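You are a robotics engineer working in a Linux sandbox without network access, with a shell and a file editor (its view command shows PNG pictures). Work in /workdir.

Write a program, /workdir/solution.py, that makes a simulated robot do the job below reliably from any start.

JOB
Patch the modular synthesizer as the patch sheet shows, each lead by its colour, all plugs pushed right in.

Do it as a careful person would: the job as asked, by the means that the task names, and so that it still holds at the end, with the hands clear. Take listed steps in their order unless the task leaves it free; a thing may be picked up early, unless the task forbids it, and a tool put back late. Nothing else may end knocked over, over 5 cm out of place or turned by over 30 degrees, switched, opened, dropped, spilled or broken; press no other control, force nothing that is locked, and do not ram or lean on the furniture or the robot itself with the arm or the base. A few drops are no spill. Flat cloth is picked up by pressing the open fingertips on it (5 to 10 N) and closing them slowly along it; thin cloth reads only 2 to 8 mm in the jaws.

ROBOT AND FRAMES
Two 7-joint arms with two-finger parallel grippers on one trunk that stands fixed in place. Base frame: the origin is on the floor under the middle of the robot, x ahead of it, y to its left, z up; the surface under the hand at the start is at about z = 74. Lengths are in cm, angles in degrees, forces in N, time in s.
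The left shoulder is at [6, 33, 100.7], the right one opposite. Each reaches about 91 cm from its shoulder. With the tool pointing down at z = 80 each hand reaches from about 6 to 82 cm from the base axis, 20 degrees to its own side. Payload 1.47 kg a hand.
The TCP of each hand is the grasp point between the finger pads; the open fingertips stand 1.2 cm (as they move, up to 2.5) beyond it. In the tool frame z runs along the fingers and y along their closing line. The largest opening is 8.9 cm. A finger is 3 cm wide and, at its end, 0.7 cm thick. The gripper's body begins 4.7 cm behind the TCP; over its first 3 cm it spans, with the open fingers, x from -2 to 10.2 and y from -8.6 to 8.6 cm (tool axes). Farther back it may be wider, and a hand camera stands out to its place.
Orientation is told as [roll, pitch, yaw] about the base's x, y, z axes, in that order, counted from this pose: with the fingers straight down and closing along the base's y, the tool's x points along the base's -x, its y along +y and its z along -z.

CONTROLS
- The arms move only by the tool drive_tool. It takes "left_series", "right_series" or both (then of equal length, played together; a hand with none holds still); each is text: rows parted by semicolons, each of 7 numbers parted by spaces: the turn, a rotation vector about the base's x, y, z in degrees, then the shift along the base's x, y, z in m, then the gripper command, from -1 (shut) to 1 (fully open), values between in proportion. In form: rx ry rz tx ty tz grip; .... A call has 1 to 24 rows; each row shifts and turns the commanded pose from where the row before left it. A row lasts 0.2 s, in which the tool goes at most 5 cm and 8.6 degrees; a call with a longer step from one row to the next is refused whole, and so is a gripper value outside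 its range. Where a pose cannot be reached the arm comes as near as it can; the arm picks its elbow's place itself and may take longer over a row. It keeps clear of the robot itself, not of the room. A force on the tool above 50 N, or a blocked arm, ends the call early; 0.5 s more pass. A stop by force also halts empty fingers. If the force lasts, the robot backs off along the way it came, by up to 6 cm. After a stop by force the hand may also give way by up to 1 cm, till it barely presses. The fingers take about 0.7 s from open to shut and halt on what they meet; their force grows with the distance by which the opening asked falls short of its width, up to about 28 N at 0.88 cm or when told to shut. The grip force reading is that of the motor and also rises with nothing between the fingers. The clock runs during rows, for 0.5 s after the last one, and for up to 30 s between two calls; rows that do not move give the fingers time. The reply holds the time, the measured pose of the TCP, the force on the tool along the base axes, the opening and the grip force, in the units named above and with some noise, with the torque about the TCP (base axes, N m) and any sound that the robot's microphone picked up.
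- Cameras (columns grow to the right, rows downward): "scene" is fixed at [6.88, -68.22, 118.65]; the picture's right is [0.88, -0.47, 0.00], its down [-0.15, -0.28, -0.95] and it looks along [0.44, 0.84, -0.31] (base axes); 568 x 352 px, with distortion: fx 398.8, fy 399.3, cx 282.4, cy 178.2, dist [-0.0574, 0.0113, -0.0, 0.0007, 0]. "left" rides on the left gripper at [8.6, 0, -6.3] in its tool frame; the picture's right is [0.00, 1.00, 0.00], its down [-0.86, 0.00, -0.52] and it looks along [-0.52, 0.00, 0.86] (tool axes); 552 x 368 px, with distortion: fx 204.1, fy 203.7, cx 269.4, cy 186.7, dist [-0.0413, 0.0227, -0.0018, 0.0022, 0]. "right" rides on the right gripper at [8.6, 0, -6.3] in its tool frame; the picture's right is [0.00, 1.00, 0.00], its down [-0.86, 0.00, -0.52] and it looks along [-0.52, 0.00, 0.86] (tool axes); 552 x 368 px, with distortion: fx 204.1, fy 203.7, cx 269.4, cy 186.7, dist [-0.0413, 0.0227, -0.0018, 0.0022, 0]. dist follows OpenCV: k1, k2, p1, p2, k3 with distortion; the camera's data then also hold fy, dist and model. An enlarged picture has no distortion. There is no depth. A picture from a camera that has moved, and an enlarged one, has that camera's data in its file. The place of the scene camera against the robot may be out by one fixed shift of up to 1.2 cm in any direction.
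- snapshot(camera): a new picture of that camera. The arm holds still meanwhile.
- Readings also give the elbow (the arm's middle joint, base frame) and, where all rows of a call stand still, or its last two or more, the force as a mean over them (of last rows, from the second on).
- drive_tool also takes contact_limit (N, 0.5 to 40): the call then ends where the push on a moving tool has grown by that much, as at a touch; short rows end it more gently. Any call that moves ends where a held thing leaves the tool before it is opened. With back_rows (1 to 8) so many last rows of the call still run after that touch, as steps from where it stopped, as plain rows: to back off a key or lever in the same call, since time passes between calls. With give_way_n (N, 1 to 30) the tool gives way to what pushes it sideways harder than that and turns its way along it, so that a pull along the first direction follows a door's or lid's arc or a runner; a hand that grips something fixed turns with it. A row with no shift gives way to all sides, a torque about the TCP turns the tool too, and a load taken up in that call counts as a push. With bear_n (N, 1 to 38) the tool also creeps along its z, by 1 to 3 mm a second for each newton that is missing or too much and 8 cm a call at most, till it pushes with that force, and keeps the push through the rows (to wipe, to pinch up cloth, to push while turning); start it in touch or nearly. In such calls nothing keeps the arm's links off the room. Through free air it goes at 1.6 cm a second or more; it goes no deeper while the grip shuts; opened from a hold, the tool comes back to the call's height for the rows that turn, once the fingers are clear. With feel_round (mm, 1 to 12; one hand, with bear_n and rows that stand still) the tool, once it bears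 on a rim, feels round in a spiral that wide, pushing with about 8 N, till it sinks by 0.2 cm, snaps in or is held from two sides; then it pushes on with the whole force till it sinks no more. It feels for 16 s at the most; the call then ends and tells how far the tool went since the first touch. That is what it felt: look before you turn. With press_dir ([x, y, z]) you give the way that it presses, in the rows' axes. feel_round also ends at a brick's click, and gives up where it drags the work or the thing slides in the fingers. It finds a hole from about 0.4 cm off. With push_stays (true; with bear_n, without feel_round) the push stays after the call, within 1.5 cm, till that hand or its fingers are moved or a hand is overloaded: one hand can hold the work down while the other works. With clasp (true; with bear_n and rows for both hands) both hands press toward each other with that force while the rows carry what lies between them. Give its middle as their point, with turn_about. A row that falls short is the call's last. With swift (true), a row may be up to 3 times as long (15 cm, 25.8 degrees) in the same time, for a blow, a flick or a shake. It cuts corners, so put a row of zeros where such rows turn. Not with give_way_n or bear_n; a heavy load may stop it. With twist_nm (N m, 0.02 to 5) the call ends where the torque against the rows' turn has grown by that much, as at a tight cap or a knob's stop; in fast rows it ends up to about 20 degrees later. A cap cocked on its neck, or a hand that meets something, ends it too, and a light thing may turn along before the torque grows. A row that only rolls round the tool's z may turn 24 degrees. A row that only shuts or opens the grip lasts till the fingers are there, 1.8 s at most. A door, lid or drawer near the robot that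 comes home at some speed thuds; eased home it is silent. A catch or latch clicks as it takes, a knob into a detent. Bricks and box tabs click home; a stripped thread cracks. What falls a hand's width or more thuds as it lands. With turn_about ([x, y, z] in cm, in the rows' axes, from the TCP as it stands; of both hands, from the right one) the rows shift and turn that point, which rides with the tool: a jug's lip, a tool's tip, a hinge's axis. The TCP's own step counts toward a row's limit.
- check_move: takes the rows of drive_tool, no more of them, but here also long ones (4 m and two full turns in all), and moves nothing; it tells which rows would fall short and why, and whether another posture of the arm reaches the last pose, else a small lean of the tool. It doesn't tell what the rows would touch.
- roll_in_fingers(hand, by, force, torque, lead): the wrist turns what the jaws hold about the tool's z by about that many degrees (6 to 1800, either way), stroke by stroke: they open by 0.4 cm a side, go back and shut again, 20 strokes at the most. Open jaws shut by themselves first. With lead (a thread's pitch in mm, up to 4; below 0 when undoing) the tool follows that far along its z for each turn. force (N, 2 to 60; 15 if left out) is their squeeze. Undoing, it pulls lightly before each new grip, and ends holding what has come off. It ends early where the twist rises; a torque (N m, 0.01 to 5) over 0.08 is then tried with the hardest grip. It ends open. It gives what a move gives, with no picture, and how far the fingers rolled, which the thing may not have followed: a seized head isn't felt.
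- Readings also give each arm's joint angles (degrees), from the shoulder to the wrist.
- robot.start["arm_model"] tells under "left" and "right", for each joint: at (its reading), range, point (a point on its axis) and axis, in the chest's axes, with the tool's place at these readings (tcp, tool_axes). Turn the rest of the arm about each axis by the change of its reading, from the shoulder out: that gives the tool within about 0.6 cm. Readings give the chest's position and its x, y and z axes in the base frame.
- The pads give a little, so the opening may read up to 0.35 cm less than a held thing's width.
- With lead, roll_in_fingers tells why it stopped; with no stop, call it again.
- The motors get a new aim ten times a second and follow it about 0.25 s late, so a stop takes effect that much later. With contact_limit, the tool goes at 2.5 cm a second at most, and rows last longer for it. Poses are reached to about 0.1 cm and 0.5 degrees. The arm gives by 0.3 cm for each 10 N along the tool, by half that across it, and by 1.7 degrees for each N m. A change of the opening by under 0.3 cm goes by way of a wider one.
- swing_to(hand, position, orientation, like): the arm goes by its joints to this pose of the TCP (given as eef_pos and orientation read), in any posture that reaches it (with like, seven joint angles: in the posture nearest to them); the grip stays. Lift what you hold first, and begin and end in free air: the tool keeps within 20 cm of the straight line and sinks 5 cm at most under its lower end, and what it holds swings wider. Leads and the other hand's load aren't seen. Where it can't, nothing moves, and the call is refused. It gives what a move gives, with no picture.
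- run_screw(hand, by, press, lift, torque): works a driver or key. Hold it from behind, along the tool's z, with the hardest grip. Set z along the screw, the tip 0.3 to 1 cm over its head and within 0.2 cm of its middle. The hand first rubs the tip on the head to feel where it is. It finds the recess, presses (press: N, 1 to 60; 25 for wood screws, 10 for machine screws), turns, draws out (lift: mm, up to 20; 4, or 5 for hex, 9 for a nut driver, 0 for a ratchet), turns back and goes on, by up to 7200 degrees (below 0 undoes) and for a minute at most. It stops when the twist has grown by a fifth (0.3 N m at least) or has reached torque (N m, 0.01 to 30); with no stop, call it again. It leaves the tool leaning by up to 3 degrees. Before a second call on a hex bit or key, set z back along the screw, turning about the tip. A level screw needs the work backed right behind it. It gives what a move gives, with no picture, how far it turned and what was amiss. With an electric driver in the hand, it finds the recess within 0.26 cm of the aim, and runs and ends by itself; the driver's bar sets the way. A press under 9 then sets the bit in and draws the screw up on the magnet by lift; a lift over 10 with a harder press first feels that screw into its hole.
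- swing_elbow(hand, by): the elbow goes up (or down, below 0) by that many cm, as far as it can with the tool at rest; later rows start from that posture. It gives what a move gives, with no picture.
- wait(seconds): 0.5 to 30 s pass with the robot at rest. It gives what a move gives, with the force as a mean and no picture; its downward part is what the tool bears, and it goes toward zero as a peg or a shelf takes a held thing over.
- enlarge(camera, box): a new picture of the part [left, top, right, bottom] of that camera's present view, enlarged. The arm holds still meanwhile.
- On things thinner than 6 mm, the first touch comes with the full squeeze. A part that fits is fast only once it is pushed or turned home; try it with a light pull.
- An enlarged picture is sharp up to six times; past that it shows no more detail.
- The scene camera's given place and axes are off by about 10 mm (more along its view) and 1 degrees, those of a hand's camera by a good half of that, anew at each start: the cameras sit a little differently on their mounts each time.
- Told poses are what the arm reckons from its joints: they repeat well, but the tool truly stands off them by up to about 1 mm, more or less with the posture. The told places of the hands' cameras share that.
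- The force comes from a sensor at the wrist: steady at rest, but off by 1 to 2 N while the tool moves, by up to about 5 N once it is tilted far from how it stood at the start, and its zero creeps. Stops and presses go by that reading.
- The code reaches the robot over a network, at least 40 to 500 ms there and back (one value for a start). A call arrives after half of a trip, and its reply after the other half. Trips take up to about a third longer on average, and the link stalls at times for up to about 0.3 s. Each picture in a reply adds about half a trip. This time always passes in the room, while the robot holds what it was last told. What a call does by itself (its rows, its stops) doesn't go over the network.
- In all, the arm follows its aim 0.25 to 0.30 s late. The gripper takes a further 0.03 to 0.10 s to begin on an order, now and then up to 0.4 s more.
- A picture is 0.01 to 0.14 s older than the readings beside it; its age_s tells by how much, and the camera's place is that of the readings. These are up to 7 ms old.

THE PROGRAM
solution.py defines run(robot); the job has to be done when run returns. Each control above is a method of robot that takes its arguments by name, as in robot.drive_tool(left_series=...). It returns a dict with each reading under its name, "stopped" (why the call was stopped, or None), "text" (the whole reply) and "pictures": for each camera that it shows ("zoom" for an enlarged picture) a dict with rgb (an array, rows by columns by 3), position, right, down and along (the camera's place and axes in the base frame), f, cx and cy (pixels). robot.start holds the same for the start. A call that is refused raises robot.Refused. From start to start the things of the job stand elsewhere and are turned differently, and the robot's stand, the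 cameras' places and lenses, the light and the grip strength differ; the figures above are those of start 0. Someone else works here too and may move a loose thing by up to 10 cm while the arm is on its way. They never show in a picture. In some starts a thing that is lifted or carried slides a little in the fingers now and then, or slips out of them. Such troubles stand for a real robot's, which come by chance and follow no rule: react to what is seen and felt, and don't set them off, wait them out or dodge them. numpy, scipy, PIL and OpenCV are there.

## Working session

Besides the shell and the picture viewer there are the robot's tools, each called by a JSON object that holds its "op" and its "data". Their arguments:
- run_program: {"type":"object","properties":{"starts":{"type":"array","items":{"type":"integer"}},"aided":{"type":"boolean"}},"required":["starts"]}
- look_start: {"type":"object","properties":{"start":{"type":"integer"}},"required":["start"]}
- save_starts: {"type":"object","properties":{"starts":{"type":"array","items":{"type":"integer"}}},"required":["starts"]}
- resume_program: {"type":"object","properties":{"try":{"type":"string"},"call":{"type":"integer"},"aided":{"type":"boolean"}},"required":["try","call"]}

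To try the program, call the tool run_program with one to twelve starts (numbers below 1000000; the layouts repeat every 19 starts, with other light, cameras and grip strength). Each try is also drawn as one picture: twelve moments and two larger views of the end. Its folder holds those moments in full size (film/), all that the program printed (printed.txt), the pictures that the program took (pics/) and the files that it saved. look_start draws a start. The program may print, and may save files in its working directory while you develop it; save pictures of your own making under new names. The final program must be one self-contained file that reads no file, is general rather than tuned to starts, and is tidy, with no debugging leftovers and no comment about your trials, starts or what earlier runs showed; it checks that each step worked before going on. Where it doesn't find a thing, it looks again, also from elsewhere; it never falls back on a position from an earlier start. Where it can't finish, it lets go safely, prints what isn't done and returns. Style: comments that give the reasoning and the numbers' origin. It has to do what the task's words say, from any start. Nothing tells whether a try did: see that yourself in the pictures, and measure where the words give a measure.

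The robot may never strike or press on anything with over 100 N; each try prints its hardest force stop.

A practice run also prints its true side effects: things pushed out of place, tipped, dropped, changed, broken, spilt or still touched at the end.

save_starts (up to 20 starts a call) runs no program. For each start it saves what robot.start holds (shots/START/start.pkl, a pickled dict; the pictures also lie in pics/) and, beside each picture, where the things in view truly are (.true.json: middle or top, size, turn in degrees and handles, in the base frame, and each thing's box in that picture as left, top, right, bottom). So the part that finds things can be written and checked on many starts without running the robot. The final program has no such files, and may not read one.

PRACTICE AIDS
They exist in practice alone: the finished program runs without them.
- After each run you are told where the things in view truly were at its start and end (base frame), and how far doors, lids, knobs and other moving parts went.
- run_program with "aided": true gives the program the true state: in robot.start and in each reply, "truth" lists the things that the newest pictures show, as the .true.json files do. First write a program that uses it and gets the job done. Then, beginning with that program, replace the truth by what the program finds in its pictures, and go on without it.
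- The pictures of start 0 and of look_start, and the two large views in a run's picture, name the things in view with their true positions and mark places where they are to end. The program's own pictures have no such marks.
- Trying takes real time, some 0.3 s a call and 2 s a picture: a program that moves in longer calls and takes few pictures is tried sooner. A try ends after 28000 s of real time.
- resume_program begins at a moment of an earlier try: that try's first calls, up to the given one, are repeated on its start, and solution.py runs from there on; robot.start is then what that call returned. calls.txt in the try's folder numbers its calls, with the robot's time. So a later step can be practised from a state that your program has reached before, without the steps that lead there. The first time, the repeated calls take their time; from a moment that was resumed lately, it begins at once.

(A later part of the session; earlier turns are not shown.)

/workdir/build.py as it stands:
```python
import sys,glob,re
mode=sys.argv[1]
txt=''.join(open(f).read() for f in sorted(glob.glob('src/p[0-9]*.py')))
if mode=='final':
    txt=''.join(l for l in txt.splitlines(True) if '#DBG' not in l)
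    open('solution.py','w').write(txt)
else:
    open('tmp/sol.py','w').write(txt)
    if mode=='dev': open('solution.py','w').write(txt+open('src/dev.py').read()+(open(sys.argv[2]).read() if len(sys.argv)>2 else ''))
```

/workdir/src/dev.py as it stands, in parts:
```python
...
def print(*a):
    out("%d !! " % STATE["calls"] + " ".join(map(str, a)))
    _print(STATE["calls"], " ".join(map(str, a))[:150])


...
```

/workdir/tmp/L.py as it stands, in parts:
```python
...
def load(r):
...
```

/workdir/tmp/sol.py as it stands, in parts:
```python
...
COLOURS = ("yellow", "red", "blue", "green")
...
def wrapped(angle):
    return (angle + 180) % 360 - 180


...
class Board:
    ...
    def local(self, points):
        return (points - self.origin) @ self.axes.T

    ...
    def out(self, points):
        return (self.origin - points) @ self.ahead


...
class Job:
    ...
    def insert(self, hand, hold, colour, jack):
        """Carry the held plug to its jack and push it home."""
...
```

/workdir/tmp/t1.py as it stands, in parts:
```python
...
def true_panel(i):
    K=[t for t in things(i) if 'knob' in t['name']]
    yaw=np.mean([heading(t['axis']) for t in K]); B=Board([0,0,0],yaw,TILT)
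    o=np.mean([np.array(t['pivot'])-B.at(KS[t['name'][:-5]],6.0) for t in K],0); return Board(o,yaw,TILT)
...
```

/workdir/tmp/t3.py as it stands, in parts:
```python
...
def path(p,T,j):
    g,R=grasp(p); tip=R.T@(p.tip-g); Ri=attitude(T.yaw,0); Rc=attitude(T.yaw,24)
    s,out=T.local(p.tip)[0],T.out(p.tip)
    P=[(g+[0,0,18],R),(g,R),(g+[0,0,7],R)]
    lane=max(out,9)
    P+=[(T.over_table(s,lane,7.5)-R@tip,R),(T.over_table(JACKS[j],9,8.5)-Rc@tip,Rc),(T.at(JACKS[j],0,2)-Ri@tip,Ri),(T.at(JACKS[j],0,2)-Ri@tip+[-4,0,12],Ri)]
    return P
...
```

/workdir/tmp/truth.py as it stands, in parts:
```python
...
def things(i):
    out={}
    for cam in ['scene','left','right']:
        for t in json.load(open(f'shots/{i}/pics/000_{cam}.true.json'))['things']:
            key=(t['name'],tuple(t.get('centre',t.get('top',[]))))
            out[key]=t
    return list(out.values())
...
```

```bash
cd /workdir && cat tmp/L.py tmp/t3.py tmp/truth.py tmp/t1.py; ls runs; cat runs/009*/log.txt | cut -c1-260; nproc
```

```text
import sys,glob,pickle,os; sys.path.insert(0,'/workdir/tmp')
from sol import *
from PIL import Image, ImageDraw
np.set_printoptions(precision=2,suppress=True,linewidth=170)
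def rundir(r): return glob.glob(f'/workdir/runs/{int(r):03d}_*')[0]
def files(r):
    d=rundir(r); calls=[int(l.split()[0]) for l in open(d+'/calls.txt') if l.split()[-1] in('enlarge','snapshot')]
    fs=[f for f in sorted(glob.glob(d+'/pics/*.png'),key=lambda f:int(os.path.basename(f).split('_')[0])) if '/000_' not in f]
    return dict(zip(calls,fs))
def load(r):
    F=files(r); L=pickle.load(open(rundir(r)+'/log.pkl','rb'))
    def back(v):
        if isinstance(v,list): return [back(x) for x in v]
        if isinstance(v,dict) and 'view' in v:
            p=dict(v['view']); p['rgb']=np.array(Image.open(F[int(p['file'].split('_')[0])]).convert('RGB')); w=View(p); w.eye,w.axes=v['eye'],v['axes']; return w
        if isinstance(v,dict) and 'plug' in v: return Plug(*v['plug'])
        if isinstance(v,dict) and 'board' in v:
            b=Board([0,0,0],0,0); b.__dict__.update(v['board']); return b
        return v
    return [(t,c,{k:back(v) for k,v in kw.items()}) for t,c,kw in L]
def montage(ims,labels,cols,sc,out='/workdir/tmp/m.png'):
    ims=[Image.fromarray(np.ascontiguousarray(i)) if isinstance(i,np.ndarray) else i for i in ims]
    w=int(max(i.width for i in ims)*sc); h=int(max(i.height for i in ims)*sc)
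    W=Image.new('RGB',(w*cols,h*((len(ims)+cols-1)//cols)))
    for k,(im,f) in enumerate(zip(ims,labels)):
        im=im.resize((int(im.width*sc),int(im.height*sc)),Image.LANCZOS); ImageDraw.Draw(im).text((2,2),str(f),fill=(255,0,255))
        W.paste(im,((k%cols)*w,(k//cols)*h))
    W.save(out)
if __name__=='__main__':   # L.py cols scale run:call,call ...
    if os.path.exists('/workdir/tmp/m.png'): os.remove('/workdir/tmp/m.png')
    ims=[];lab=[]
    for a in sys.argv[3:]:
        r,cs=a.split(':'); F=files(r)
        for c in cs.split(','): ims.append(Image.open(F[int(c)]).convert('RGB')); lab.append(f'{r}:{c}')
    montage(ims,lab,int(sys.argv[1]),float(sys.argv[2]))
import sys,time,pickle; sys.path.insert(0,'tmp')
from sol import *; from truth import things; from t1 import true_panel
np.set_printoptions(precision=0,suppress=True,linewidth=170)
WALL=[64,58.7,49,49,53.6,48.8,54.3,64,59,64,58.7,48.9,59,48.9,48.9,54,53.5,48.5,58.5]
PATCH={'yellow':[1,5],'red':[3,4],'blue':[6,9],'green':[8,10]}
BACK=4.25
def grasp(p):
    R=attitude(p.yaw,24-p.dip); heel=p.tip-BACK*p.axis-BODY_R*direction(p.yaw,p.dip-90); return heel-R@HEEL,R
def path(p,T,j):
    g,R=grasp(p); tip=R.T@(p.tip-g); Ri=attitude(T.yaw,0); Rc=attitude(T.yaw,24)
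    s,out=T.local(p.tip)[0],T.out(p.tip)
    P=[(g+[0,0,18],R),(g,R),(g+[0,0,7],R)]
    lane=max(out,9)
    P+=[(T.over_table(s,lane,7.5)-R@tip,R),(T.over_table(JACKS[j],9,8.5)-Rc@tip,Rc),(T.at(JACKS[j],0,2)-Ri@tip,Ri),(T.at(JACKS[j],0,2)-Ri@tip+[-4,0,12],Ri)]
    return P
for i in range(19):
    d=pickle.load(open(f'shots/{i}/start.pkl','rb')); T=true_panel(i); room=Room(T,WALL[i])
    K={h:Kinematics(d,h) for h in('left','right')}; Q={h:np.array(d[h+'_joint angles']) for h in K}
    park={}
    for h,pose in(('left',(np.array([34,33,116.]),attitude(35,0))),('right',(np.array([34,-38,114.]),attitude(-35,0)))):
        m,q=K[h].plan(Q[h],[pose],room,np.zeros((1,3))); park[h]=q; print(i,'park',h,round(m,1),q,end='  ')
    print()
    for c in COLOURS:
        tr=sorted([x for x in things(i) if x['name']==c+' mini plug'],key=lambda x:-x['centre'][1]); s='   '+c[0]; t=time.time()
        for x,j in zip(tr,PATCH[c]):
            p=Plug(np.array(x['centre'])-0.2*direction(x['yaw']+90),x['yaw']+90,0); P=path(p,T,j)
            s+=f' | ({p.middle[0]:.0f},{p.middle[1]:.0f},{p.yaw:.0f}) hand {room.hand_clearance(in_steps(P)):.1f}'
            for h,o in(('left','right'),('right','left')):
                m,q=K[h].plan(park[h],P,room,K[o].links(park[o][None])[0]); s+=f' {h[0]} {m:.1f}'+('+' if q is not None and q[6]>0 else ' ')
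        print(s,round(time.time()-t,1))
import json,numpy as np,pickle
def things(i):
    out={}
    for cam in ['scene','left','right']:
        for t in json.load(open(f'shots/{i}/pics/000_{cam}.true.json'))['things']:
            key=(t['name'],tuple(t.get('centre',t.get('top',[]))))
            out[key]=t
    return list(out.values())
if __name__=='__main__':
    names=set()
    for i in range(19):
        T=things(i)
        names|={t['name'] for t in T}
        k=[t for t in T if t['name']=='amplifier offset knob'][0]
        d=pickle.load(open(f'shots/{i}/start.pkl','rb'))
        print(i,'knob',k['pivot'],'yaw',round(np.degrees(np.arctan2(k['axis'][1],k['axis'][0]))),'L',d['left_eef_pos'],'R',d['right_eef_pos'],d['chest position'])
        print('   ',' | '.join(f"{t['name'][0]} {t['centre'][0]:.0f},{t['centre'][1]:.0f},{t['yaw']+90:.0f}" for t in sorted(T,key=lambda t:t['name']) if 'mini plug' in t['name']))
    print(names)
    for t in things(4):
        if 'plug' not in t['name'] and 'lead' not in t['name']: print({k:v for k,v in t.items() if k in('name','centre','size','yaw','pivot','top')})
import sys,time,pickle; sys.path.insert(0,'tmp')
from sol import *; from truth import things
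np.set_printoptions(precision=2,suppress=True,linewidth=170)
KS={'amplifier offset':15.6,'amplifier gain':11.4,'envelope decay':6,'filter resonance':.6,'filter frequency':-3.6,'oscillator tune':-9,'lfo rate':-15}
def true_panel(i):
    K=[t for t in things(i) if 'knob' in t['name']]
    yaw=np.mean([heading(t['axis']) for t in K]); B=Board([0,0,0],yaw,TILT)
    o=np.mean([np.array(t['pivot'])-B.at(KS[t['name'][:-5]],6.0) for t in K],0); return Board(o,yaw,TILT)
if __name__=='__main__':
  for i in range(19):
    d=pickle.load(open(f'shots/{i}/start.pkl','rb')); T=true_panel(i); s=f'{i} {T.origin} {T.yaw:.1f}'
    for c in('scene','left','right'):
        t=time.time(); v=View(d['pictures'][c]); sc,b=search_panel(v); f=fit_panel(v,b)
        s+=f' | {sc:.2f} {(b.origin-T.origin).round(1)} {b.yaw-T.yaw:.0f} {"ok" if f else "--"}'
    print(s,round(time.time()-t,1))
  L=pickle.load(open('runs/005_start0/log.pkl','rb'))
  for use in((3,4,5,10),(14,15,16,21),range(8),range(11,19)):
    t=time.time(); m,b=fit_mount([L[k][1] for k in use],true_panel(0)); print(m,b.origin,b.yaw,time.time()-t)
002_start0
003_start0
004_start0
005_start0
006_start0
007_start0
008_start6
009_start0
3 t0 sheet score=0.73 patch={'yellow': [1, 5], 'red': [3, 4], 'blue': [6, 9], 'green': [8, 10]}
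4 t5 travel side=left margin=4.00 direct=4.00 joints=[  47.74  -43.42  -25.46  115.81  -17.72  104.03 -115.78]
6 t8 travel side=right margin=4.00 direct=4.00 joints=[   8.06  -36.51   -4.7   116.82   -2.84   99.58 -136.17]
7 t11 travel side=left margin=4.00 direct=4.00 joints=[  87.91   -5.12  -67.49  115.66   -7.19   61.74 -158.11]
9 t14 travel side=left margin=4.00 direct=4.00 joints=[ 27.81  -5.64   3.03 122.56 -22.13  59.41 -94.97]
11 t16 travel side=left margin=4.00 direct=4.00 joints=[ 52.81 -32.11 -19.22 152.33 -57.05  42.32 -99.09]
13 t19 travel side=left margin=4.00 direct=1.75 joints=[  79.26  -37.69  -57.69  136.98  -37.86   49.52 -168.18]
17 t23 calibrated side=left n=4 mount=[-0.32  0.16  0.18 -0.46  0.4  -0.48] origin=[50.32 14.67 80.13] yaw=-2.04 wall=63.92
17 t23 travel side=left margin=3.92 direct=3.00 joints=[  69.37  -34.21  -71.99  120.3   -33.7    74.51 -170.63]
19 t26 survey view=019_left colour=yellow plugs=[(50.60 42.43 74.53 y21.1 d0.0 s0.92) (47.72 45.97 74.53 y22.4 d0.0 s0.91)] seated={} TRUE [47.82 46.02 74.5 ] y24 d0 [50.62 42.42 74.5 ] y24 d0
19 t26 re-lay side=left spot=(41.95 26.98 74.53 y28.0 d0.0 s1.00)
19 t26 travel side=left margin=0.77 direct=-99.00 joints=[  98.01   73.43 -121.05  143.96   67.39   72.61  -30.79]
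25 t55 fit views=[023_zoom 025_zoom] colour=yellow rough=(47.72 45.97 74.53 y22.4 d0.0 s0.91) plug=(47.91 45.79 74.46 y23.6 d0.7 s0.83) TRUE [47.82 46.02 74.5 ] y24 d0 [50.62 42.42 74.5 ] y24 d0
29 t61 grasp touched=True sunk=-0.04 flat=True opening=1.06 off=[-0.03 -0.    0.03]
33 t70 travel side=left margin=2.78 direct=4.00 joints=[  88.58   86.36 -125.58  129.05   62.92  114.27  130.38]
36 t77 survey view=036_left colour=yellow plugs=[(41.70 26.87 74.53 y27.6 d0.0 s0.93) (38.99 29.37 74.53 y79.2 d0.0 s0.86)] seated={} TRUE [41.93 27.   74.6 ] y29 d3 [39.16 29.6  74.5 ] y78 d0
36 t77 re-lay side=left spot=(38.84 24.09 74.53 y28.0 d0.0 s1.00)
36 t77 travel side=left margin=3.48 direct=3.48 joints=[ 104.54   79.43 -113.69  122.99   48.04   89.4    53.65]
40 t113 fit views=[038_zoom 040_zoom] colour=yellow rough=(38.99 29.37 74.53 y79.2 d0.0 s0.86) plug=(39.21 29.56 74.59 y77.7 d-0.9 s0.83) TRUE [41.93 27.   74.6 ] y29 d3 [39.16 29.6  74.5 ] y78 d0
44 t119 grasp touched=True sunk=0.07 flat=True opening=1.06 off=[ 0.01 -0.02 -0.06]
48 t128 travel side=left margin=2.67 direct=4.00 joints=[  96.86   87.87 -127.72  132.93   60.71  114.99  134.52]
51 t134 survey view=051_left colour=yellow plugs=[(39.08 18.34 74.53 y-10.2 d0.0 s0.93) (38.43 24.05 74.53 y30.1 d0.0 s0.91)] seated={} TRUE [39.3  18.53 74.6 ] y-8 d2 [38.73 24.2  74.5 ] y31 d0
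51 !! yellow: the yellow plug lies where no hand can take it
53 t162 travel side=left margin=4.00 direct=4.00 joints=[ 100.1    88.19 -127.29  131.56   61.86  115.61  139.35]
55 t164 survey view=055_left colour=yellow plugs=[(39.06 18.36 74.53 y-10.1 d0.0 s0.93) (38.46 24.04 74.53 y30.7 d0.0 s0.92)] seated={} TRUE [39.3  18.53 74.6 ] y-8 d2 [38.73 24.2  74.5 ] y31 d0
55 !! yellow: the yellow plug lies where no hand can take it
57 t191 travel side=left margin=4.00 direct=4.00 joints=[ 100.44   87.75 -127.13  131.61   61.65  115.16  139.56]
59 t193 survey view=059_left colour=yellow plugs=[(39.07 18.37 74.53 y-9.3 d0.0 s0.94) (38.46 24.07 74.53 y30.5 d0.0 s0.92)] seated={} TRUE [39.3  18.53 74.6 ] y-8 d2 [38.73 24.2  74.5 ] y31 d0
59 !! yellow: the yellow plug lies where no hand can take it
61 t222 travel side=left margin=4.00 direct=4.00 joints=[ 100.09   88.15 -127.27  131.57   61.84  115.57  139.33]
63 t223 survey view=063_left colour=yellow plugs=[(39.11 18.37 74.53 y-9.8 d0.0 s0.94) (38.47 24.04 74.53 y30.4 d0.0 s0.92)] seated={} TRUE [39.3  18.53 74.6 ] y-8 d2 [38.73 24.2  74.5 ] y31 d0
63 !! yellow: the yellow plug lies where no hand can take it
65 t253 travel side=left margin=4.00 direct=4.00 joints=[ 101.43   89.96 -125.42  122.57   69.02  119.22  151.26]
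67 t255 survey view=067_left colour=red plugs=[(40.08 12.56 74.53 y9.1 d0.0 s0.97) (40.59 16.83 74.53 y7.5 d0.0 s0.97)] seated={} TRUE [40.9  16.97 74.5 ] y8 d0 [40.4  12.67 74.5 ] y9 d0
67 t255 re-lay side=left spot=(41.42 11.99 74.53 y-12.0 d0.0 s1.00)
67 t255 travel side=left margin=3.93 direct=3.93 joints=[ 137.92   87.11 -120.16  140.41   63.95   82.32    0.43]
72 t278 fit views=[070_zoom 072_zoom] colour=red rough=(40.59 16.83 74.53 y7.5 d0.0 s0.97) plug=(40.92 16.81 74.60 y7.1 d-1.4 s0.85) TRUE [40.9  16.97 74.5 ] y8 d0 [40.4  12.67 74.5 ] y9 d0
72 !! red: the red plug does not lie as it seemed
74 t280 travel side=left margin=4.00 direct=4.00 joints=[ 103.63   86.39 -124.12  124.64   65.88  115.14  150.37]
77 t287 survey view=077_left colour=red plugs=[(40.66 16.84 74.53 y7.8 d0.0 s0.97) (40.12 12.60 74.53 y8.1 d0.0 s0.97)] seated={} TRUE [40.9  16.97 74.5 ] y8 d0 [40.4  12.67 74.5 ] y9 d0
77 t287 re-lay side=left spot=(40.78 -6.00 74.53 y8.0 d0.0 s1.00)
77 t287 travel side=left margin=3.26 direct=3.23 joints=[ 150.42   65.98 -118.93  142.48   48.46   63.36   11.67]
82 t309 fit views=[080_zoom 082_zoom] colour=red rough=(40.66 16.84 74.53 y7.8 d0.0 s0.97) plug=(40.93 16.79 74.65 y7.2 d-1.1 s0.85) TRUE [40.9  16.97 74.5 ] y8 d0 [40.4  12.67 74.5 ] y9 d0
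84 !! red: the fingers came down on something
86 t315 travel side=left margin=3.26 direct=4.00 joints=[ 101.52   89.14 -125.39  124.31   67.44  118.04  149.18]
89 t321 survey view=089_left colour=red plugs=[(40.64 16.86 74.53 y6.5 d0.0 s0.98) (40.15 12.59 74.53 y8.2 d0.0 s0.97)] seated={} TRUE [40.9  16.97 74.5 ] y8 d0 [40.4  12.67 74.5 ] y9 d0
89 t321 re-lay side=left spot=(40.78 -6.00 74.53 y8.0 d0.0 s1.00)
89 t321 travel side=left margin=3.06 direct=3.04 joints=[ 150.89   66.43 -119.39  143.09   49.04   63.48   10.02]
94 t343 fit views=[092_zoom 094_zoom] colour=red rough=(40.64 16.86 74.53 y6.5 d0.0 s0.98) plug=(40.93 16.82 74.54 y7.2 d-1.4 s0.84) TRUE [40.9  16.97 74.5 ] y8 d0 [40.4  12.67 74.5 ] y9 d0
96 !! red: the fingers came down on something
98 t349 travel side=left margin=3.27 direct=4.00 joints=[ 101.52   89.14 -125.39  124.3    67.44  118.03  149.18]
101 t356 survey view=101_left colour=red plugs=[(40.64 16.88 74.53 y7.0 d0.0 s0.97) (40.12 12.57 74.53 y7.9 d0.0 s0.96)] seated={} TRUE [40.9  16.97 74.5 ] y8 d0 [40.4  12.67 74.5 ] y9 d0
101 t356 re-lay side=left spot=(40.78 -6.00 74.53 y8.0 d0.0 s1.00)
101 t356 travel side=left margin=3.10 direct=3.08 joints=[ 150.91   65.97 -119.27  142.92   48.53   63.19   10.88]
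106 t377 fit views=[104_zoom 106_zoom] colour=red rough=(40.64 16.88 74.53 y7.0 d0.0 s0.97) plug=(40.92 16.79 74.51 y7.2 d-1.3 s0.84) TRUE [40.9  16.97 74.5 ] y8 d0 [40.4  12.67 74.5 ] y9 d0
108 !! red: the fingers came down on something
110 t382 travel side=left margin=3.26 direct=4.00 joints=[ 101.71   88.93 -125.3   124.35   67.31  117.81  149.27]
113 t389 survey view=113_left colour=red plugs=[(40.65 16.85 74.53 y6.9 d0.0 s0.97) (40.11 12.60 74.53 y8.3 d0.0 s0.96)] seated={} TRUE [40.9  16.97 74.5 ] y8 d0 [40.4  12.67 74.5 ] y9 d0
113 t389 re-lay side=left spot=(40.78 -6.00 74.53 y8.0 d0.0 s1.00)
113 t389 travel side=left margin=3.11 direct=3.07 joints=[ 150.93   66.   -119.28  142.93   48.59   63.21   10.75]
118 t410 fit views=[116_zoom 118_zoom] colour=red rough=(40.65 16.85 74.53 y6.9 d0.0 s0.97) plug=(40.93 16.81 74.63 y7.3 d-0.9 s0.84) TRUE [40.9  16.97 74.5 ] y8 d0 [40.4  12.67 74.5 ] y9 d0
120 !! red: the fingers came down on something
122 t416 travel side=left margin=3.23 direct=4.00 joints=[ 101.87   88.71 -125.19  124.37   67.18  117.57  149.35]
125 t423 survey view=125_left colour=red plugs=[(40.60 16.85 74.53 y7.2 d0.0 s0.97) (40.08 12.59 74.53 y8.6 d0.0 s0.96)] seated={} TRUE [40.9  16.98 74.5 ] y7 d0 [40.4  12.67 74.5 ] y9 d0
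125 t423 re-lay side=left spot=(40.78 -6.00 74.53 y8.0 d0.0 s1.00)
125 t423 travel side=left margin=3.04 direct=3.02 joints=[ 151.46   65.18 -119.35  142.98   47.75   62.58   11.63]
130 t444 fit views=[128_zoom 130_zoom] colour=red rough=(40.60 16.85 74.53 y7.2 d0.0 s0.97) plug=(40.92 16.80 74.57 y6.9 d-1.9 s0.83) TRUE [40.9  16.98 74.5 ] y7 d0 [40.4  12.67 74.5 ] y9 d0
132 !! red: the fingers came down on something
134 t450 travel side=left margin=2.72 direct=4.00 joints=[ 167.97   -0.95 -122.41  113.81   -0.88   65.69 -136.14]
137 t456 survey view=137_left colour=blue plugs=[(39.58 -1.28 74.53 y-6.0 d0.0 s0.98) (38.76 3.22 74.53 y-3.1 d0.0 s0.97)] seated={} TRUE [39.    3.31 74.5 ] y-4 d0 [39.9  -1.19 74.5 ] y-4 d0
137 t456 re-lay side=left spot=(38.10 3.10 74.53 y28.0 d0.0 s1.00)
137 t456 travel side=left margin=4.00 direct=-99.00 joints=[109.67 -56.84 -47.01 147.14 -62.52  79.24  87.  ]
143 t468 fit views=[141_zoom 143_zoom] colour=blue rough=(38.76 3.22 74.53 y-3.1 d0.0 s0.97) plug=(39.17 3.08 74.39 y-4.6 d-0.4 s0.82) TRUE [39.    3.31 74.5 ] y-4 d0 [39.9  -1.19 74.5 ] y-4 d0
147 t475 grasp touched=True sunk=-0.24 flat=True opening=1.06 off=[-0.02 -0.07  0.25]
151 t482 travel side=left margin=4.00 direct=-99.00 joints=[ -67.63   17.53  117.07  121.93  -16.92   67.18 -124.77]
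155 t490 survey view=155_left colour=blue plugs=[(37.81 3.11 74.53 y21.4 d0.0 s0.97) (39.85 -1.59 74.53 y12.2 d0.0 s0.97)] seated={} TRUE [37.91  3.23 74.5 ] y21 d0 [39.91 -1.54 74.5 ] y13 d0
155 t490 choice side=left colour=blue jack=6 plug=(37.81 3.11 74.53 y21.4 d0.0 s0.97) merit=14.44
155 t490 travel side=left margin=4.00 direct=3.14 joints=[-94.27  29.99 157.15 142.61 -38.09  68.95 -77.8 ]
159 t496 fit views=[157_zoom 159_zoom] colour=blue rough=(37.81 3.11 74.53 y21.4 d0.0 s0.97) plug=(37.88 3.14 74.58 y20.9 d0.7 s0.81) TRUE [37.91  3.23 74.5 ] y21 d0 [39.91 -1.54 74.5 ] y13 d0
163 t503 grasp touched=True sunk=-0.01 flat=True opening=1.06 off=[ 0.04  0.01 -0.  ]
165 t506 in hand view=165_zoom colour=blue plug=(38.55 13.66 81.00 y-1.8 d-0.3 s1.00) TRUE [38.5  13.71 80.9 ] y-2 d0 [38.85  0.33 74.5 ] y-41 d0
167 t509 stand-off view=167_zoom seen=B jack=6 d=[0.03 0.02 0.  ]
168 t509 in hand view=168_zoom colour=blue plug=(46.38 13.27 81.89 y-2.0 d24.2 s1.00) TRUE [46.3  13.43 81.8 ] y-8 d24 [39.23  1.09 74.7 ] y-71 d9
169 t509 scene view=169_zoom
171 t513 try offset=(0, 0) touched=False tip=[-0.02 -0.   -0.64] force=[0.09 0.35 2.89]
      172 ['heard: snap']
172 t516 in depth=1.46 force=[-0.26  2.35 11.68] snap=True
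176 t521 pushed gain=0.02 force=[ 2.08 -0.41  2.15] opening=1.06 snap=False
178 t524 travel side=left margin=3.07 direct=4.00 joints=[ -69.52   41.83  114.24  125.12  -38.41   78.2  -121.22]
180 t525 survey view=180_left colour=blue plugs=[(39.43 1.28 74.53 y-76.4 d0.0 s0.99)] seated={6: 'blue'} TRUE [49.   13.33 80.6 ] y-8 d24 [39.56  1.19 74.6 ] y-77 d4
180 t525 choice side=right colour=blue jack=9 plug=(39.43 1.28 74.53 y-76.4 d0.0 s0.99) merit=5.97
180 t525 travel side=left margin=4.00 direct=1.99 joints=[-137.37   41.9   156.8   116.04  -15.66  103.   -118.7 ]
183 t529 travel side=right margin=4.00 direct=4.00 joints=[  46.86   30.38   -1.29   71.93   -3.17   74.37 -131.41]
185 t533 travel side=right margin=2.56 direct=0.93 joints=[ 32.04  47.94  48.82  55.91 -51.79  97.54 -63.24]
189 t537 travel side=right margin=3.32 direct=2.13 joints=[ 13.42  29.41  63.43  99.47 -66.9   77.37 -71.8 ]
193 t541 travel side=right margin=4.00 direct=4.00 joints=[ -19.1    42.08   86.48  103.36  -59.8    65.42 -125.24]
195 t543 calibrated side=right n=4 mount=[-0.21 -0.31 -1.41 -0.19  0.06 -0.09] origin=[50.37 14.8  80.1 ] yaw=-1.74 wall=63.92
195 t543 travel side=right margin=4.00 direct=4.00 joints=[ 27.65  38.04  42.19  69.31 -39.   100.8  -36.76]
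199 t549 fit views=[197_zoom 199_zoom] colour=blue rough=(39.43 1.28 74.53 y-76.4 d0.0 s0.99) plug=(39.59 1.25 74.60 y-74.6 d3.6 s0.76) TRUE [49.   13.33 80.6 ] y-8 d24 [39.56  1.19 74.6 ] y-77 d4
203 t556 grasp touched=True sunk=0.05 flat=True opening=1.1 off=[-0.01 -0.04 -0.04]
205 t560 in hand view=205_zoom colour=blue plug=(38.28 4.71 81.01 y-1.8 d0.2 s1.00) TRUE [49.   13.23 80.6 ] y-8 d24 [38.3   4.72 81.1 ] y-6 d4
207 t562 stand-off view=207_zoom seen=B jack=9 d=[ 0.02 -0.02  0.05]
208 t562 in hand view=208_zoom colour=blue plug=(46.09 4.41 81.81 y-1.5 d23.9 s1.00) TRUE [49.   13.23 80.6 ] y-8 d24 [46.11  4.37 81.7 ] y-21 d27
209 t562 scene view=209_zoom
211 t566 try offset=(0, 0) touched=True tip=[-0.01  0.05 -0.14] force=[0.22 0.27 0.88]
214 t571 try offset=(0, 0.25) touched=True tip=[ 0.    0.15 -0.59] force=[-0.05 -2.46 -2.84]
215 t574 in depth=0.81 force=[ 1.03 -2.09  0.02] snap=False
219 t579 pushed gain=0.20 force=[-0.25  0.12  1.7 ] opening=1.06 snap=False
221 t581 travel side=right margin=1.68 direct=4.00 joints=[ -64.92    5.19   84.11  113.66   -5.66   65.92 -156.76]
223 t584 survey view=223_right colour=green plugs=[(49.24 -23.18 74.53 y-19.2 d0.0 s0.90) (51.76 -19.37 74.53 y-18.2 d0.0 s0.87)] seated={6: 'blue', 9: 'blue'} TRUE [ 51.71 -19.43  74.5 ] y-19 d0 [ 49.21 -23.24  74.5 ] y-18 d0
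223 t584 choice side=right colour=green jack=8 plug=(51.76 -19.37 74.53 y-18.2 d0.0 s0.87) merit=31.33
223 t584 travel side=right margin=3.65 direct=-99.00 joints=[-66.81  26.27 109.43 125.14 -53.24  62.47 -94.23]
229 t590 fit views=[227_zoom 229_zoom] colour=green rough=(51.76 -19.37 74.53 y-18.2 d0.0 s0.87) plug=(51.63 -19.26 74.67 y-18.8 d0.9 s0.77) TRUE [ 51.71 -19.43  74.5 ] y-19 d0 [ 49.21 -23.24  74.5 ] y-18 d0
233 t597 grasp touched=True sunk=0.12 flat=True opening=1.06 off=[ 0.02  0.05 -0.13]
236 t603 in hand view=236_zoom colour=green plug=(38.28 7.63 83.43 y-1.4 d-0.1 s1.00) TRUE [38.4   7.61 83.4 ] y-2 d0 [33.02 -8.62 74.5 ] y-65 d0
238 t606 stand-off view=238_zoom seen=B jack=8 d=[-0.03  0.03  0.07]
239 t606 in hand view=239_zoom colour=green plug=(46.27 7.45 81.95 y-1.8 d24.2 s1.00) TRUE [46.3   7.41 81.7 ] y-2 d24 [33.5 -7.  74.6] y-91 d1
240 t606 scene view=240_zoom
242 t610 try offset=(0, 0) touched=True tip=[ 0.02 -0.01 -0.02] force=[ 0.2  -0.09 -0.05]
245 t615 try offset=(0, 0.25) touched=True tip=[ 0.02  0.17 -0.58] force=[ 0.55 -1.79  0.83]
      246 ['heard: snap']
246 t618 in depth=1.24 force=[ 0.31 -2.58 -0.83] snap=True
250 t623 pushed gain=0.01 force=[ 0.85 -0.82  1.36] opening=1.1 snap=False
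252 t625 travel side=right margin=4.00 direct=4.00 joints=[-118.23   48.67  149.45  115.05  -23.63  107.84 -107.14]
253 t629 travel side=left margin=4.00 direct=4.00 joints=[-101.34    9.07  139.18  121.8    -6.51   65.24 -140.83]
255 t632 survey view=255_left colour=green plugs=[(33.72 -6.96 74.53 y-97.6 d0.0 s1.00)] seated={6: 'blue', 9: 'blue', 8: 'green'} TRUE [48.8   7.31 80.6 ] y-2 d24 [33.94 -6.9  74.7 ] y-101 d8
255 t632 choice side=right colour=green jack=10 plug=(33.72 -6.96 74.53 y-97.6 d0.0 s1.00) merit=11.53
255 t632 travel side=left margin=4.00 direct=4.00 joints=[-141.79   40.75  158.88  116.2   -13.92  102.24 -121.12]
256 t636 travel side=right margin=4.00 direct=-4.74 joints=[-55.68  -2.68 115.96 111.79  -6.55  89.35 -21.16]
262 t641 fit views=[260_zoom 262_zoom] colour=green rough=(33.72 -6.96 74.53 y-97.6 d0.0 s1.00) plug=(33.96 -6.93 74.65 y-95.8 d6.8 s0.78) TRUE [48.8   7.31 80.6 ] y-2 d24 [33.94 -6.9  74.7 ] y-101 d8
266 t648 grasp touched=False sunk=0.07 flat=False opening=1.1 off=[0.01 0.07 0.07]
267 !! green: stopped in row 14 (right hand): the held thing left the tool; the commanded pose is now the measured one
269 t653 travel side=right margin=4.00 direct=4.00 joints=[ -70.12   36.11  125.12  131.59  -30.16   73.58 -107.99]
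271 t656 survey view=271_right colour=green plugs=[(35.07 -2.15 74.53 y-91.5 d0.0 s0.87)] seated={6: 'blue', 9: 'blue', 8: 'green'} TRUE [48.8   7.31 80.6 ] y-2 d24 [35.02 -2.3  74.7 ] y-95 d11
271 t656 choice side=right colour=green jack=10 plug=(35.07 -2.15 74.53 y-91.5 d0.0 s0.87) merit=6.70
271 t656 travel side=right margin=4.00 direct=4.00 joints=[ 16.86  29.58  46.66  82.88 -31.21  98.84 -23.45]
275 t662 fit views=[273_zoom 275_zoom] colour=green rough=(35.07 -2.15 74.53 y-91.5 d0.0 s0.87) plug=(34.95 -2.23 74.76 y-87.3 d10.4 s0.73) TRUE [48.8   7.31 80.6 ] y-2 d24 [35.02 -2.3  74.7 ] y-95 d11
279 t668 grasp touched=False sunk=0.06 flat=False opening=1.06 off=[ 0.02  0.09 -0.05]
281 t673 in hand view=281_zoom colour=green plug=(38.14 1.75 81.04 y-1.6 d0.2 s1.00) TRUE [48.8   7.31 80.6 ] y-2 d24 [38.2   1.71 81.  ] y-3 d1
283 t676 stand-off view=283_zoom seen=B jack=10 d=[-0.02  0.01  0.06]
284 t676 in hand view=284_zoom colour=green plug=(46.01 1.32 81.84 y-1.6 d23.9 s1.00) TRUE [48.8   7.31 80.6 ] y-2 d24 [46.01  1.36 81.8 ] y-18 d25
285 t676 scene view=285_zoom
287 t680 try offset=(0, 0) touched=True tip=[ 0.02  0.   -0.14] force=[ 0.92 -0.36  0.57]
290 t684 try offset=(0, 0.25) touched=True tip=[ 0.07  0.11 -0.23] force=[ 0.53 -1.27  0.4 ]
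293 t689 try offset=(0, -0.25) touched=True tip=[ 0.02 -0.35 -0.03] force=[ 0.03 -0.82  0.62]
296 t694 try offset=(0.2, 0) touched=False tip=[ 0.1   0.05 -0.6 ] force=[-2.1   0.65  0.25]
      297 ['heard: snap']
297 t696 in depth=1.42 force=[ 0.51 -0.01  7.64] snap=True
301 t702 pushed gain=0.02 force=[ 0.   -0.27 -0.12] opening=1.06 snap=False
303 t704 travel side=right margin=3.37 direct=4.00 joints=[-134.69   42.72  155.61  115.97  -16.75  103.53 -117.12]
304 t708 travel side=left margin=4.00 direct=4.00 joints=[ -92.54   25.04  116.45  115.18  -22.82   77.6  -150.36]
306 t710 final view=306_zoom seated={6: 'blue', 9: 'blue', 8: 'green', 10: 'green'}
306 t710 travel side=left margin=4.00 direct=4.00 joints=[ -89.36   -6.71  119.34  102.15    6.07   74.64 -153.22]
308 t712 final view=308_zoom seated={6: 'blue', 9: 'blue', 8: 'green', 10: 'green'}
308 t712 travel side=left margin=4.00 direct=2.12 joints=[-142.42   40.59  159.19  116.22  -13.67  102.14 -121.46]
2
```

View /workdir/start0/pics/000_scene.png

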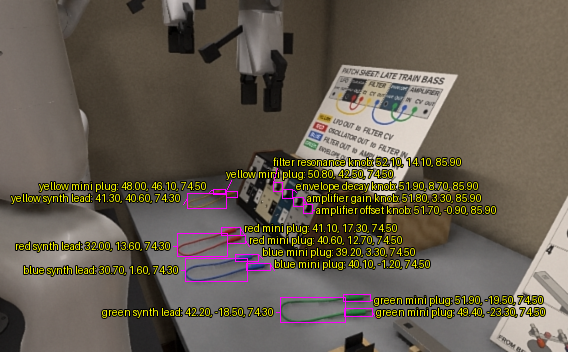

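```bash
cd /workdir && python3 build.py lib && cat > tmp/t5.py <<'E'
import sys; sys.path.insert(0,'tmp')
from sol import *; from truth import things; from t1 import true_panel
WALL=[64,58.7,49,49,53.6,48.8,54.3,64,59,64,58.7,48.9,59,48.9,48.9,54,53.5,48.5,58.5]
for i in range(19):
    T=true_panel(i); s=f'{i:2d} P({T.origin[0]:.0f},{T.origin[1]:3.0f},{T.yaw:2.0f}) W{WALL[i]:.0f}'
    for c in COLOURS:
        tr=sorted([x for x in things(i) if x['name']==c+' mini plug'],key=lambda x:-x['centre'][1])
        s+=' |'+c[0]
        for x in tr:
            m=np.array(x['centre']); s+=f' {T.local(m)[0]:.0f},{T.out(m):.0f}'
        s+=f' {wrapped(tr[0]["yaw"]+90-T.yaw):.0f}°'
    print(s)
E
python3 tmp/t5.py; grep -l check_move runs/*/calls.txt; python3 tmp/L.py 2 1.0 9:306,308,255,180; ls runs/009_start0 runs/009_start0/film
```

```text
 0 P(50, 15,-2) W64 |y -31,3 -28,0 26° |r -2,9 2,10 11° |b 12,11 16,10 -2° |g 34,-3 38,-0 -17°
 1 P(51,  0, 4) W59 |y -39,2 -36,-1 24° |r -26,2 -24,5 -42° |b 8,10 12,9 -11° |g 16,15 20,17 -14°
 2 P(62, -1,-2) W49 |y -30,6 -25,7 -26° |r -3,17 2,17 15° |b 8,9 13,8 2° |g 23,10 27,13 -20°
 3 P(54, -4, 6) W49 |y -27,7 -22,6 -5° |r -17,13 -13,13 19° |b 14,13 19,12 1° |g 24,7 28,9 -5°
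 4 P(63, -4,-1) W54 |y -32,8 -28,5 13° |r -17,11 -13,9 30° |b 2,9 7,9 -20° |g 17,15 20,18 -26°
 5 P(57, -3,-1) W49 |y -30,6 -25,7 -24° |r -8,9 -4,9 15° |b 4,11 8,11 -11° |g 30,4 34,6 -12°
 6 P(54, -2,-1) W54 |y -39,1 -35,2 -32° |r -19,8 -15,11 -21° |b 12,10 16,9 1° |g 25,-3 29,-0 -17°
 7 P(55,  9,-4) W64 |y -34,15 -29,14 -13° |r -21,10 -17,13 -22° |b 2,16 7,16 -15° |g 26,-2 31,-2 18°
 8 P(59,  4, 3) W59 |y -33,-3 -29,-4 4° |r -16,11 -13,15 -37° |b 1,11 5,10 5° |g 29,5 32,8 -24°
 9 P(53, 11, 3) W64 |y -29,12 -26,9 29° |r -20,9 -16,10 12° |b 6,17 11,17 -18° |g 23,14 27,16 -15°
10 P(60,  3,-3) W59 |y -27,16 -22,14 5° |r -7,10 -2,11 11° |b 2,13 6,11 9° |g 17,8 22,8 22°
11 P(59, -1,-9) W49 |y -26,9 -23,6 38° |r -6,11 -2,14 -20° |b 12,8 16,7 -4° |g 26,-7 30,-5 -4°
12 P(60,  8,-7) W59 |y -21,17 -17,17 -20° |r -10,13 -6,12 40° |b 7,14 11,12 24° |g 29,-1 33,-1 20°
13 P(52, -0, 1) W49 |y -30,4 -25,5 -32° |r -5,17 -0,16 25° |b 4,18 8,16 13° |g 27,5 30,9 -35°
14 P(55, -1,-8) W49 |y -20,17 -17,13 44° |r -1,14 3,15 -1° |b 15,11 18,7 32° |g 24,11 27,12 -11°
15 P(57,  3, 1) W54 |y -32,8 -27,8 -14° |r -12,9 -8,12 -25° |b 12,14 16,15 -33° |g 27,11 31,10 36°
16 P(55, -4, 0) W54 |y -34,13 -29,13 -12° |r -14,13 -11,15 -16° |b -0,14 4,15 -21° |g 23,10 27,13 -23°
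17 P(49, -6,-3) W48 |y -33,-1 -29,-0 -24° |r -14,16 -10,18 -6° |b 7,11 12,12 -25° |g 29,-3 32,0 -22°
18 P(62,  6, 1) W58 |y -26,15 -22,16 -31° |r -5,20 -1,21 5° |b 7,15 12,15 -23° |g 30,9 34,9 10°
runs/002_start0/calls.txt
runs/009_start0:
calls.txt
film
film.png
log.pkl
log.txt
pics
printed.txt
solution.py

runs/009_start0/film:
00_0s.png
01_19s.png
02_55s.png
03_76s.png
04_126s.png
05_190s.png
06_276s.png
07_374s.png
08_466s.png
09_549s.png
10_643s.png
11_717s.png
```

View /workdir/tmp/m.png

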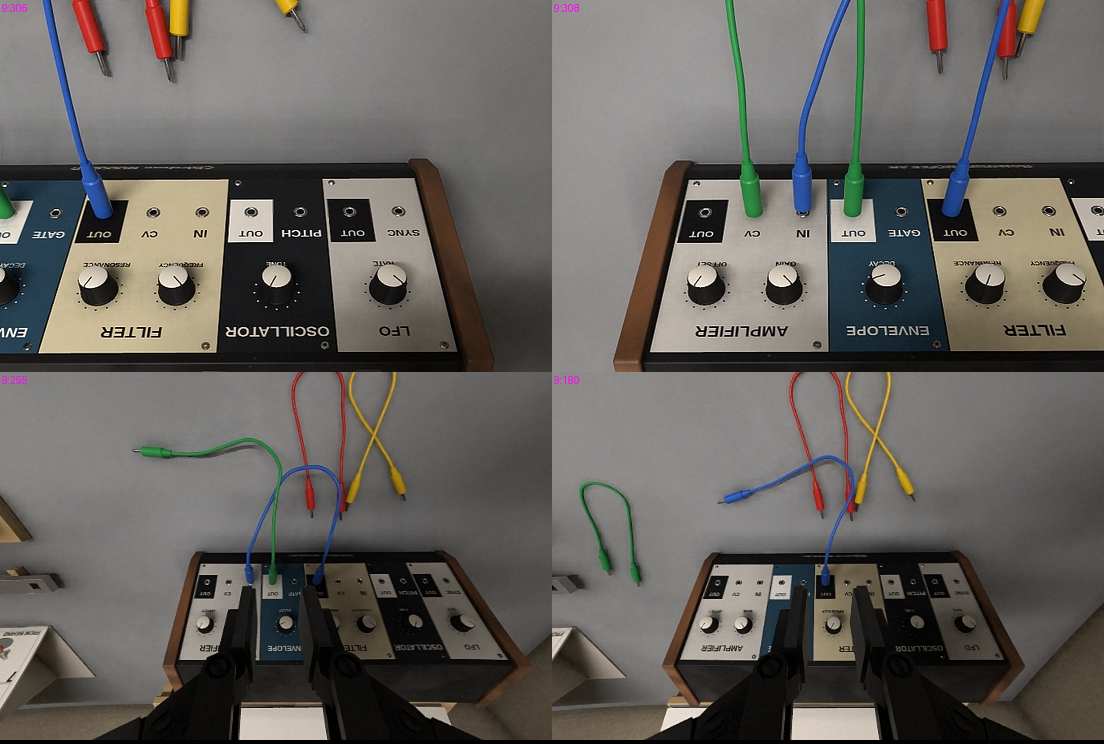

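```bash
cd /workdir && grep -n -i -A3 "check" runs/002_start0/printed.txt | cut -c1-700 | head -40; grep -n check_move runs/002_start0/solution.py; python3 -c "
import pickle,numpy as np
np.set_printoptions(precision=2,suppress=True)
d=pickle.load(open('shots/0/start.pkl','rb'))
for s in ('left','right'):
  for k,v in d['arm_model'][s].items(): print(s,k,np.array(v).round(2).tolist())
"; cat runs/009_start0/printed.txt | tail -20 | cut -c1-300
```

```text
12:    r=robot.check_move(right_series='0 -60 0 -0.05 0 -0.15 1')
left at [68.16, -39.15, -25.03, 109.54, -16.28, 106.31, -136.48]
left range [[-175.0, 175.0], [-116.0, 118.0], [-175.0, 175.0], [-3.0, 181.0], [-175.0, 175.0], [-95.0, 178.0], [-175.0, 175.0]]
left point [[6.0, 33.0, 0.0], [6.0, 33.0, 0.0], [-0.88, 50.17, 22.72], [2.55, 47.57, 25.73], [26.34, 27.88, 42.45], [26.34, 27.88, 42.45], [31.85, 22.67, 32.74]]
left axis [[0.0, 0.0, -1.0], [0.93, 0.37, 0.0], [0.23, -0.59, -0.78], [0.72, 0.64, -0.27], [-0.7, 0.66, -0.28], [0.69, 0.72, 0.0], [-0.0, -0.0, 1.0]]
51 yellow: the yellow plug lies where no hand can take it
55 yellow: the yellow plug lies where no hand can take it
59 yellow: the yellow plug lies where no hand can take it
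63 yellow: the yellow plug lies where no hand can take it
72 red: the red plug does not lie as it seemed
84 red: the fingers came down on something
96 red: the fingers came down on something
108 red: the fingers came down on something
120 red: the fingers came down on something
132 red: the fingers came down on something
267 green: stopped in row 14 (right hand): the held thing left the tool; the commanded pose is now the measured oneTraceback (most recent call last):
  File "<string>", line 6, in <module>
    for k,v in d['arm_model'][s].items(): print(s,k,np.array(v).round(2).tolist())
                                                    ~~~~~~~~~~~~~~~~~^^^
numpy._core._exceptions._UFuncOutputCastingError: Cannot cast ufunc 'multiply' output from dtype('float64') to dtype('bool') with casting rule 'same_kind'
```

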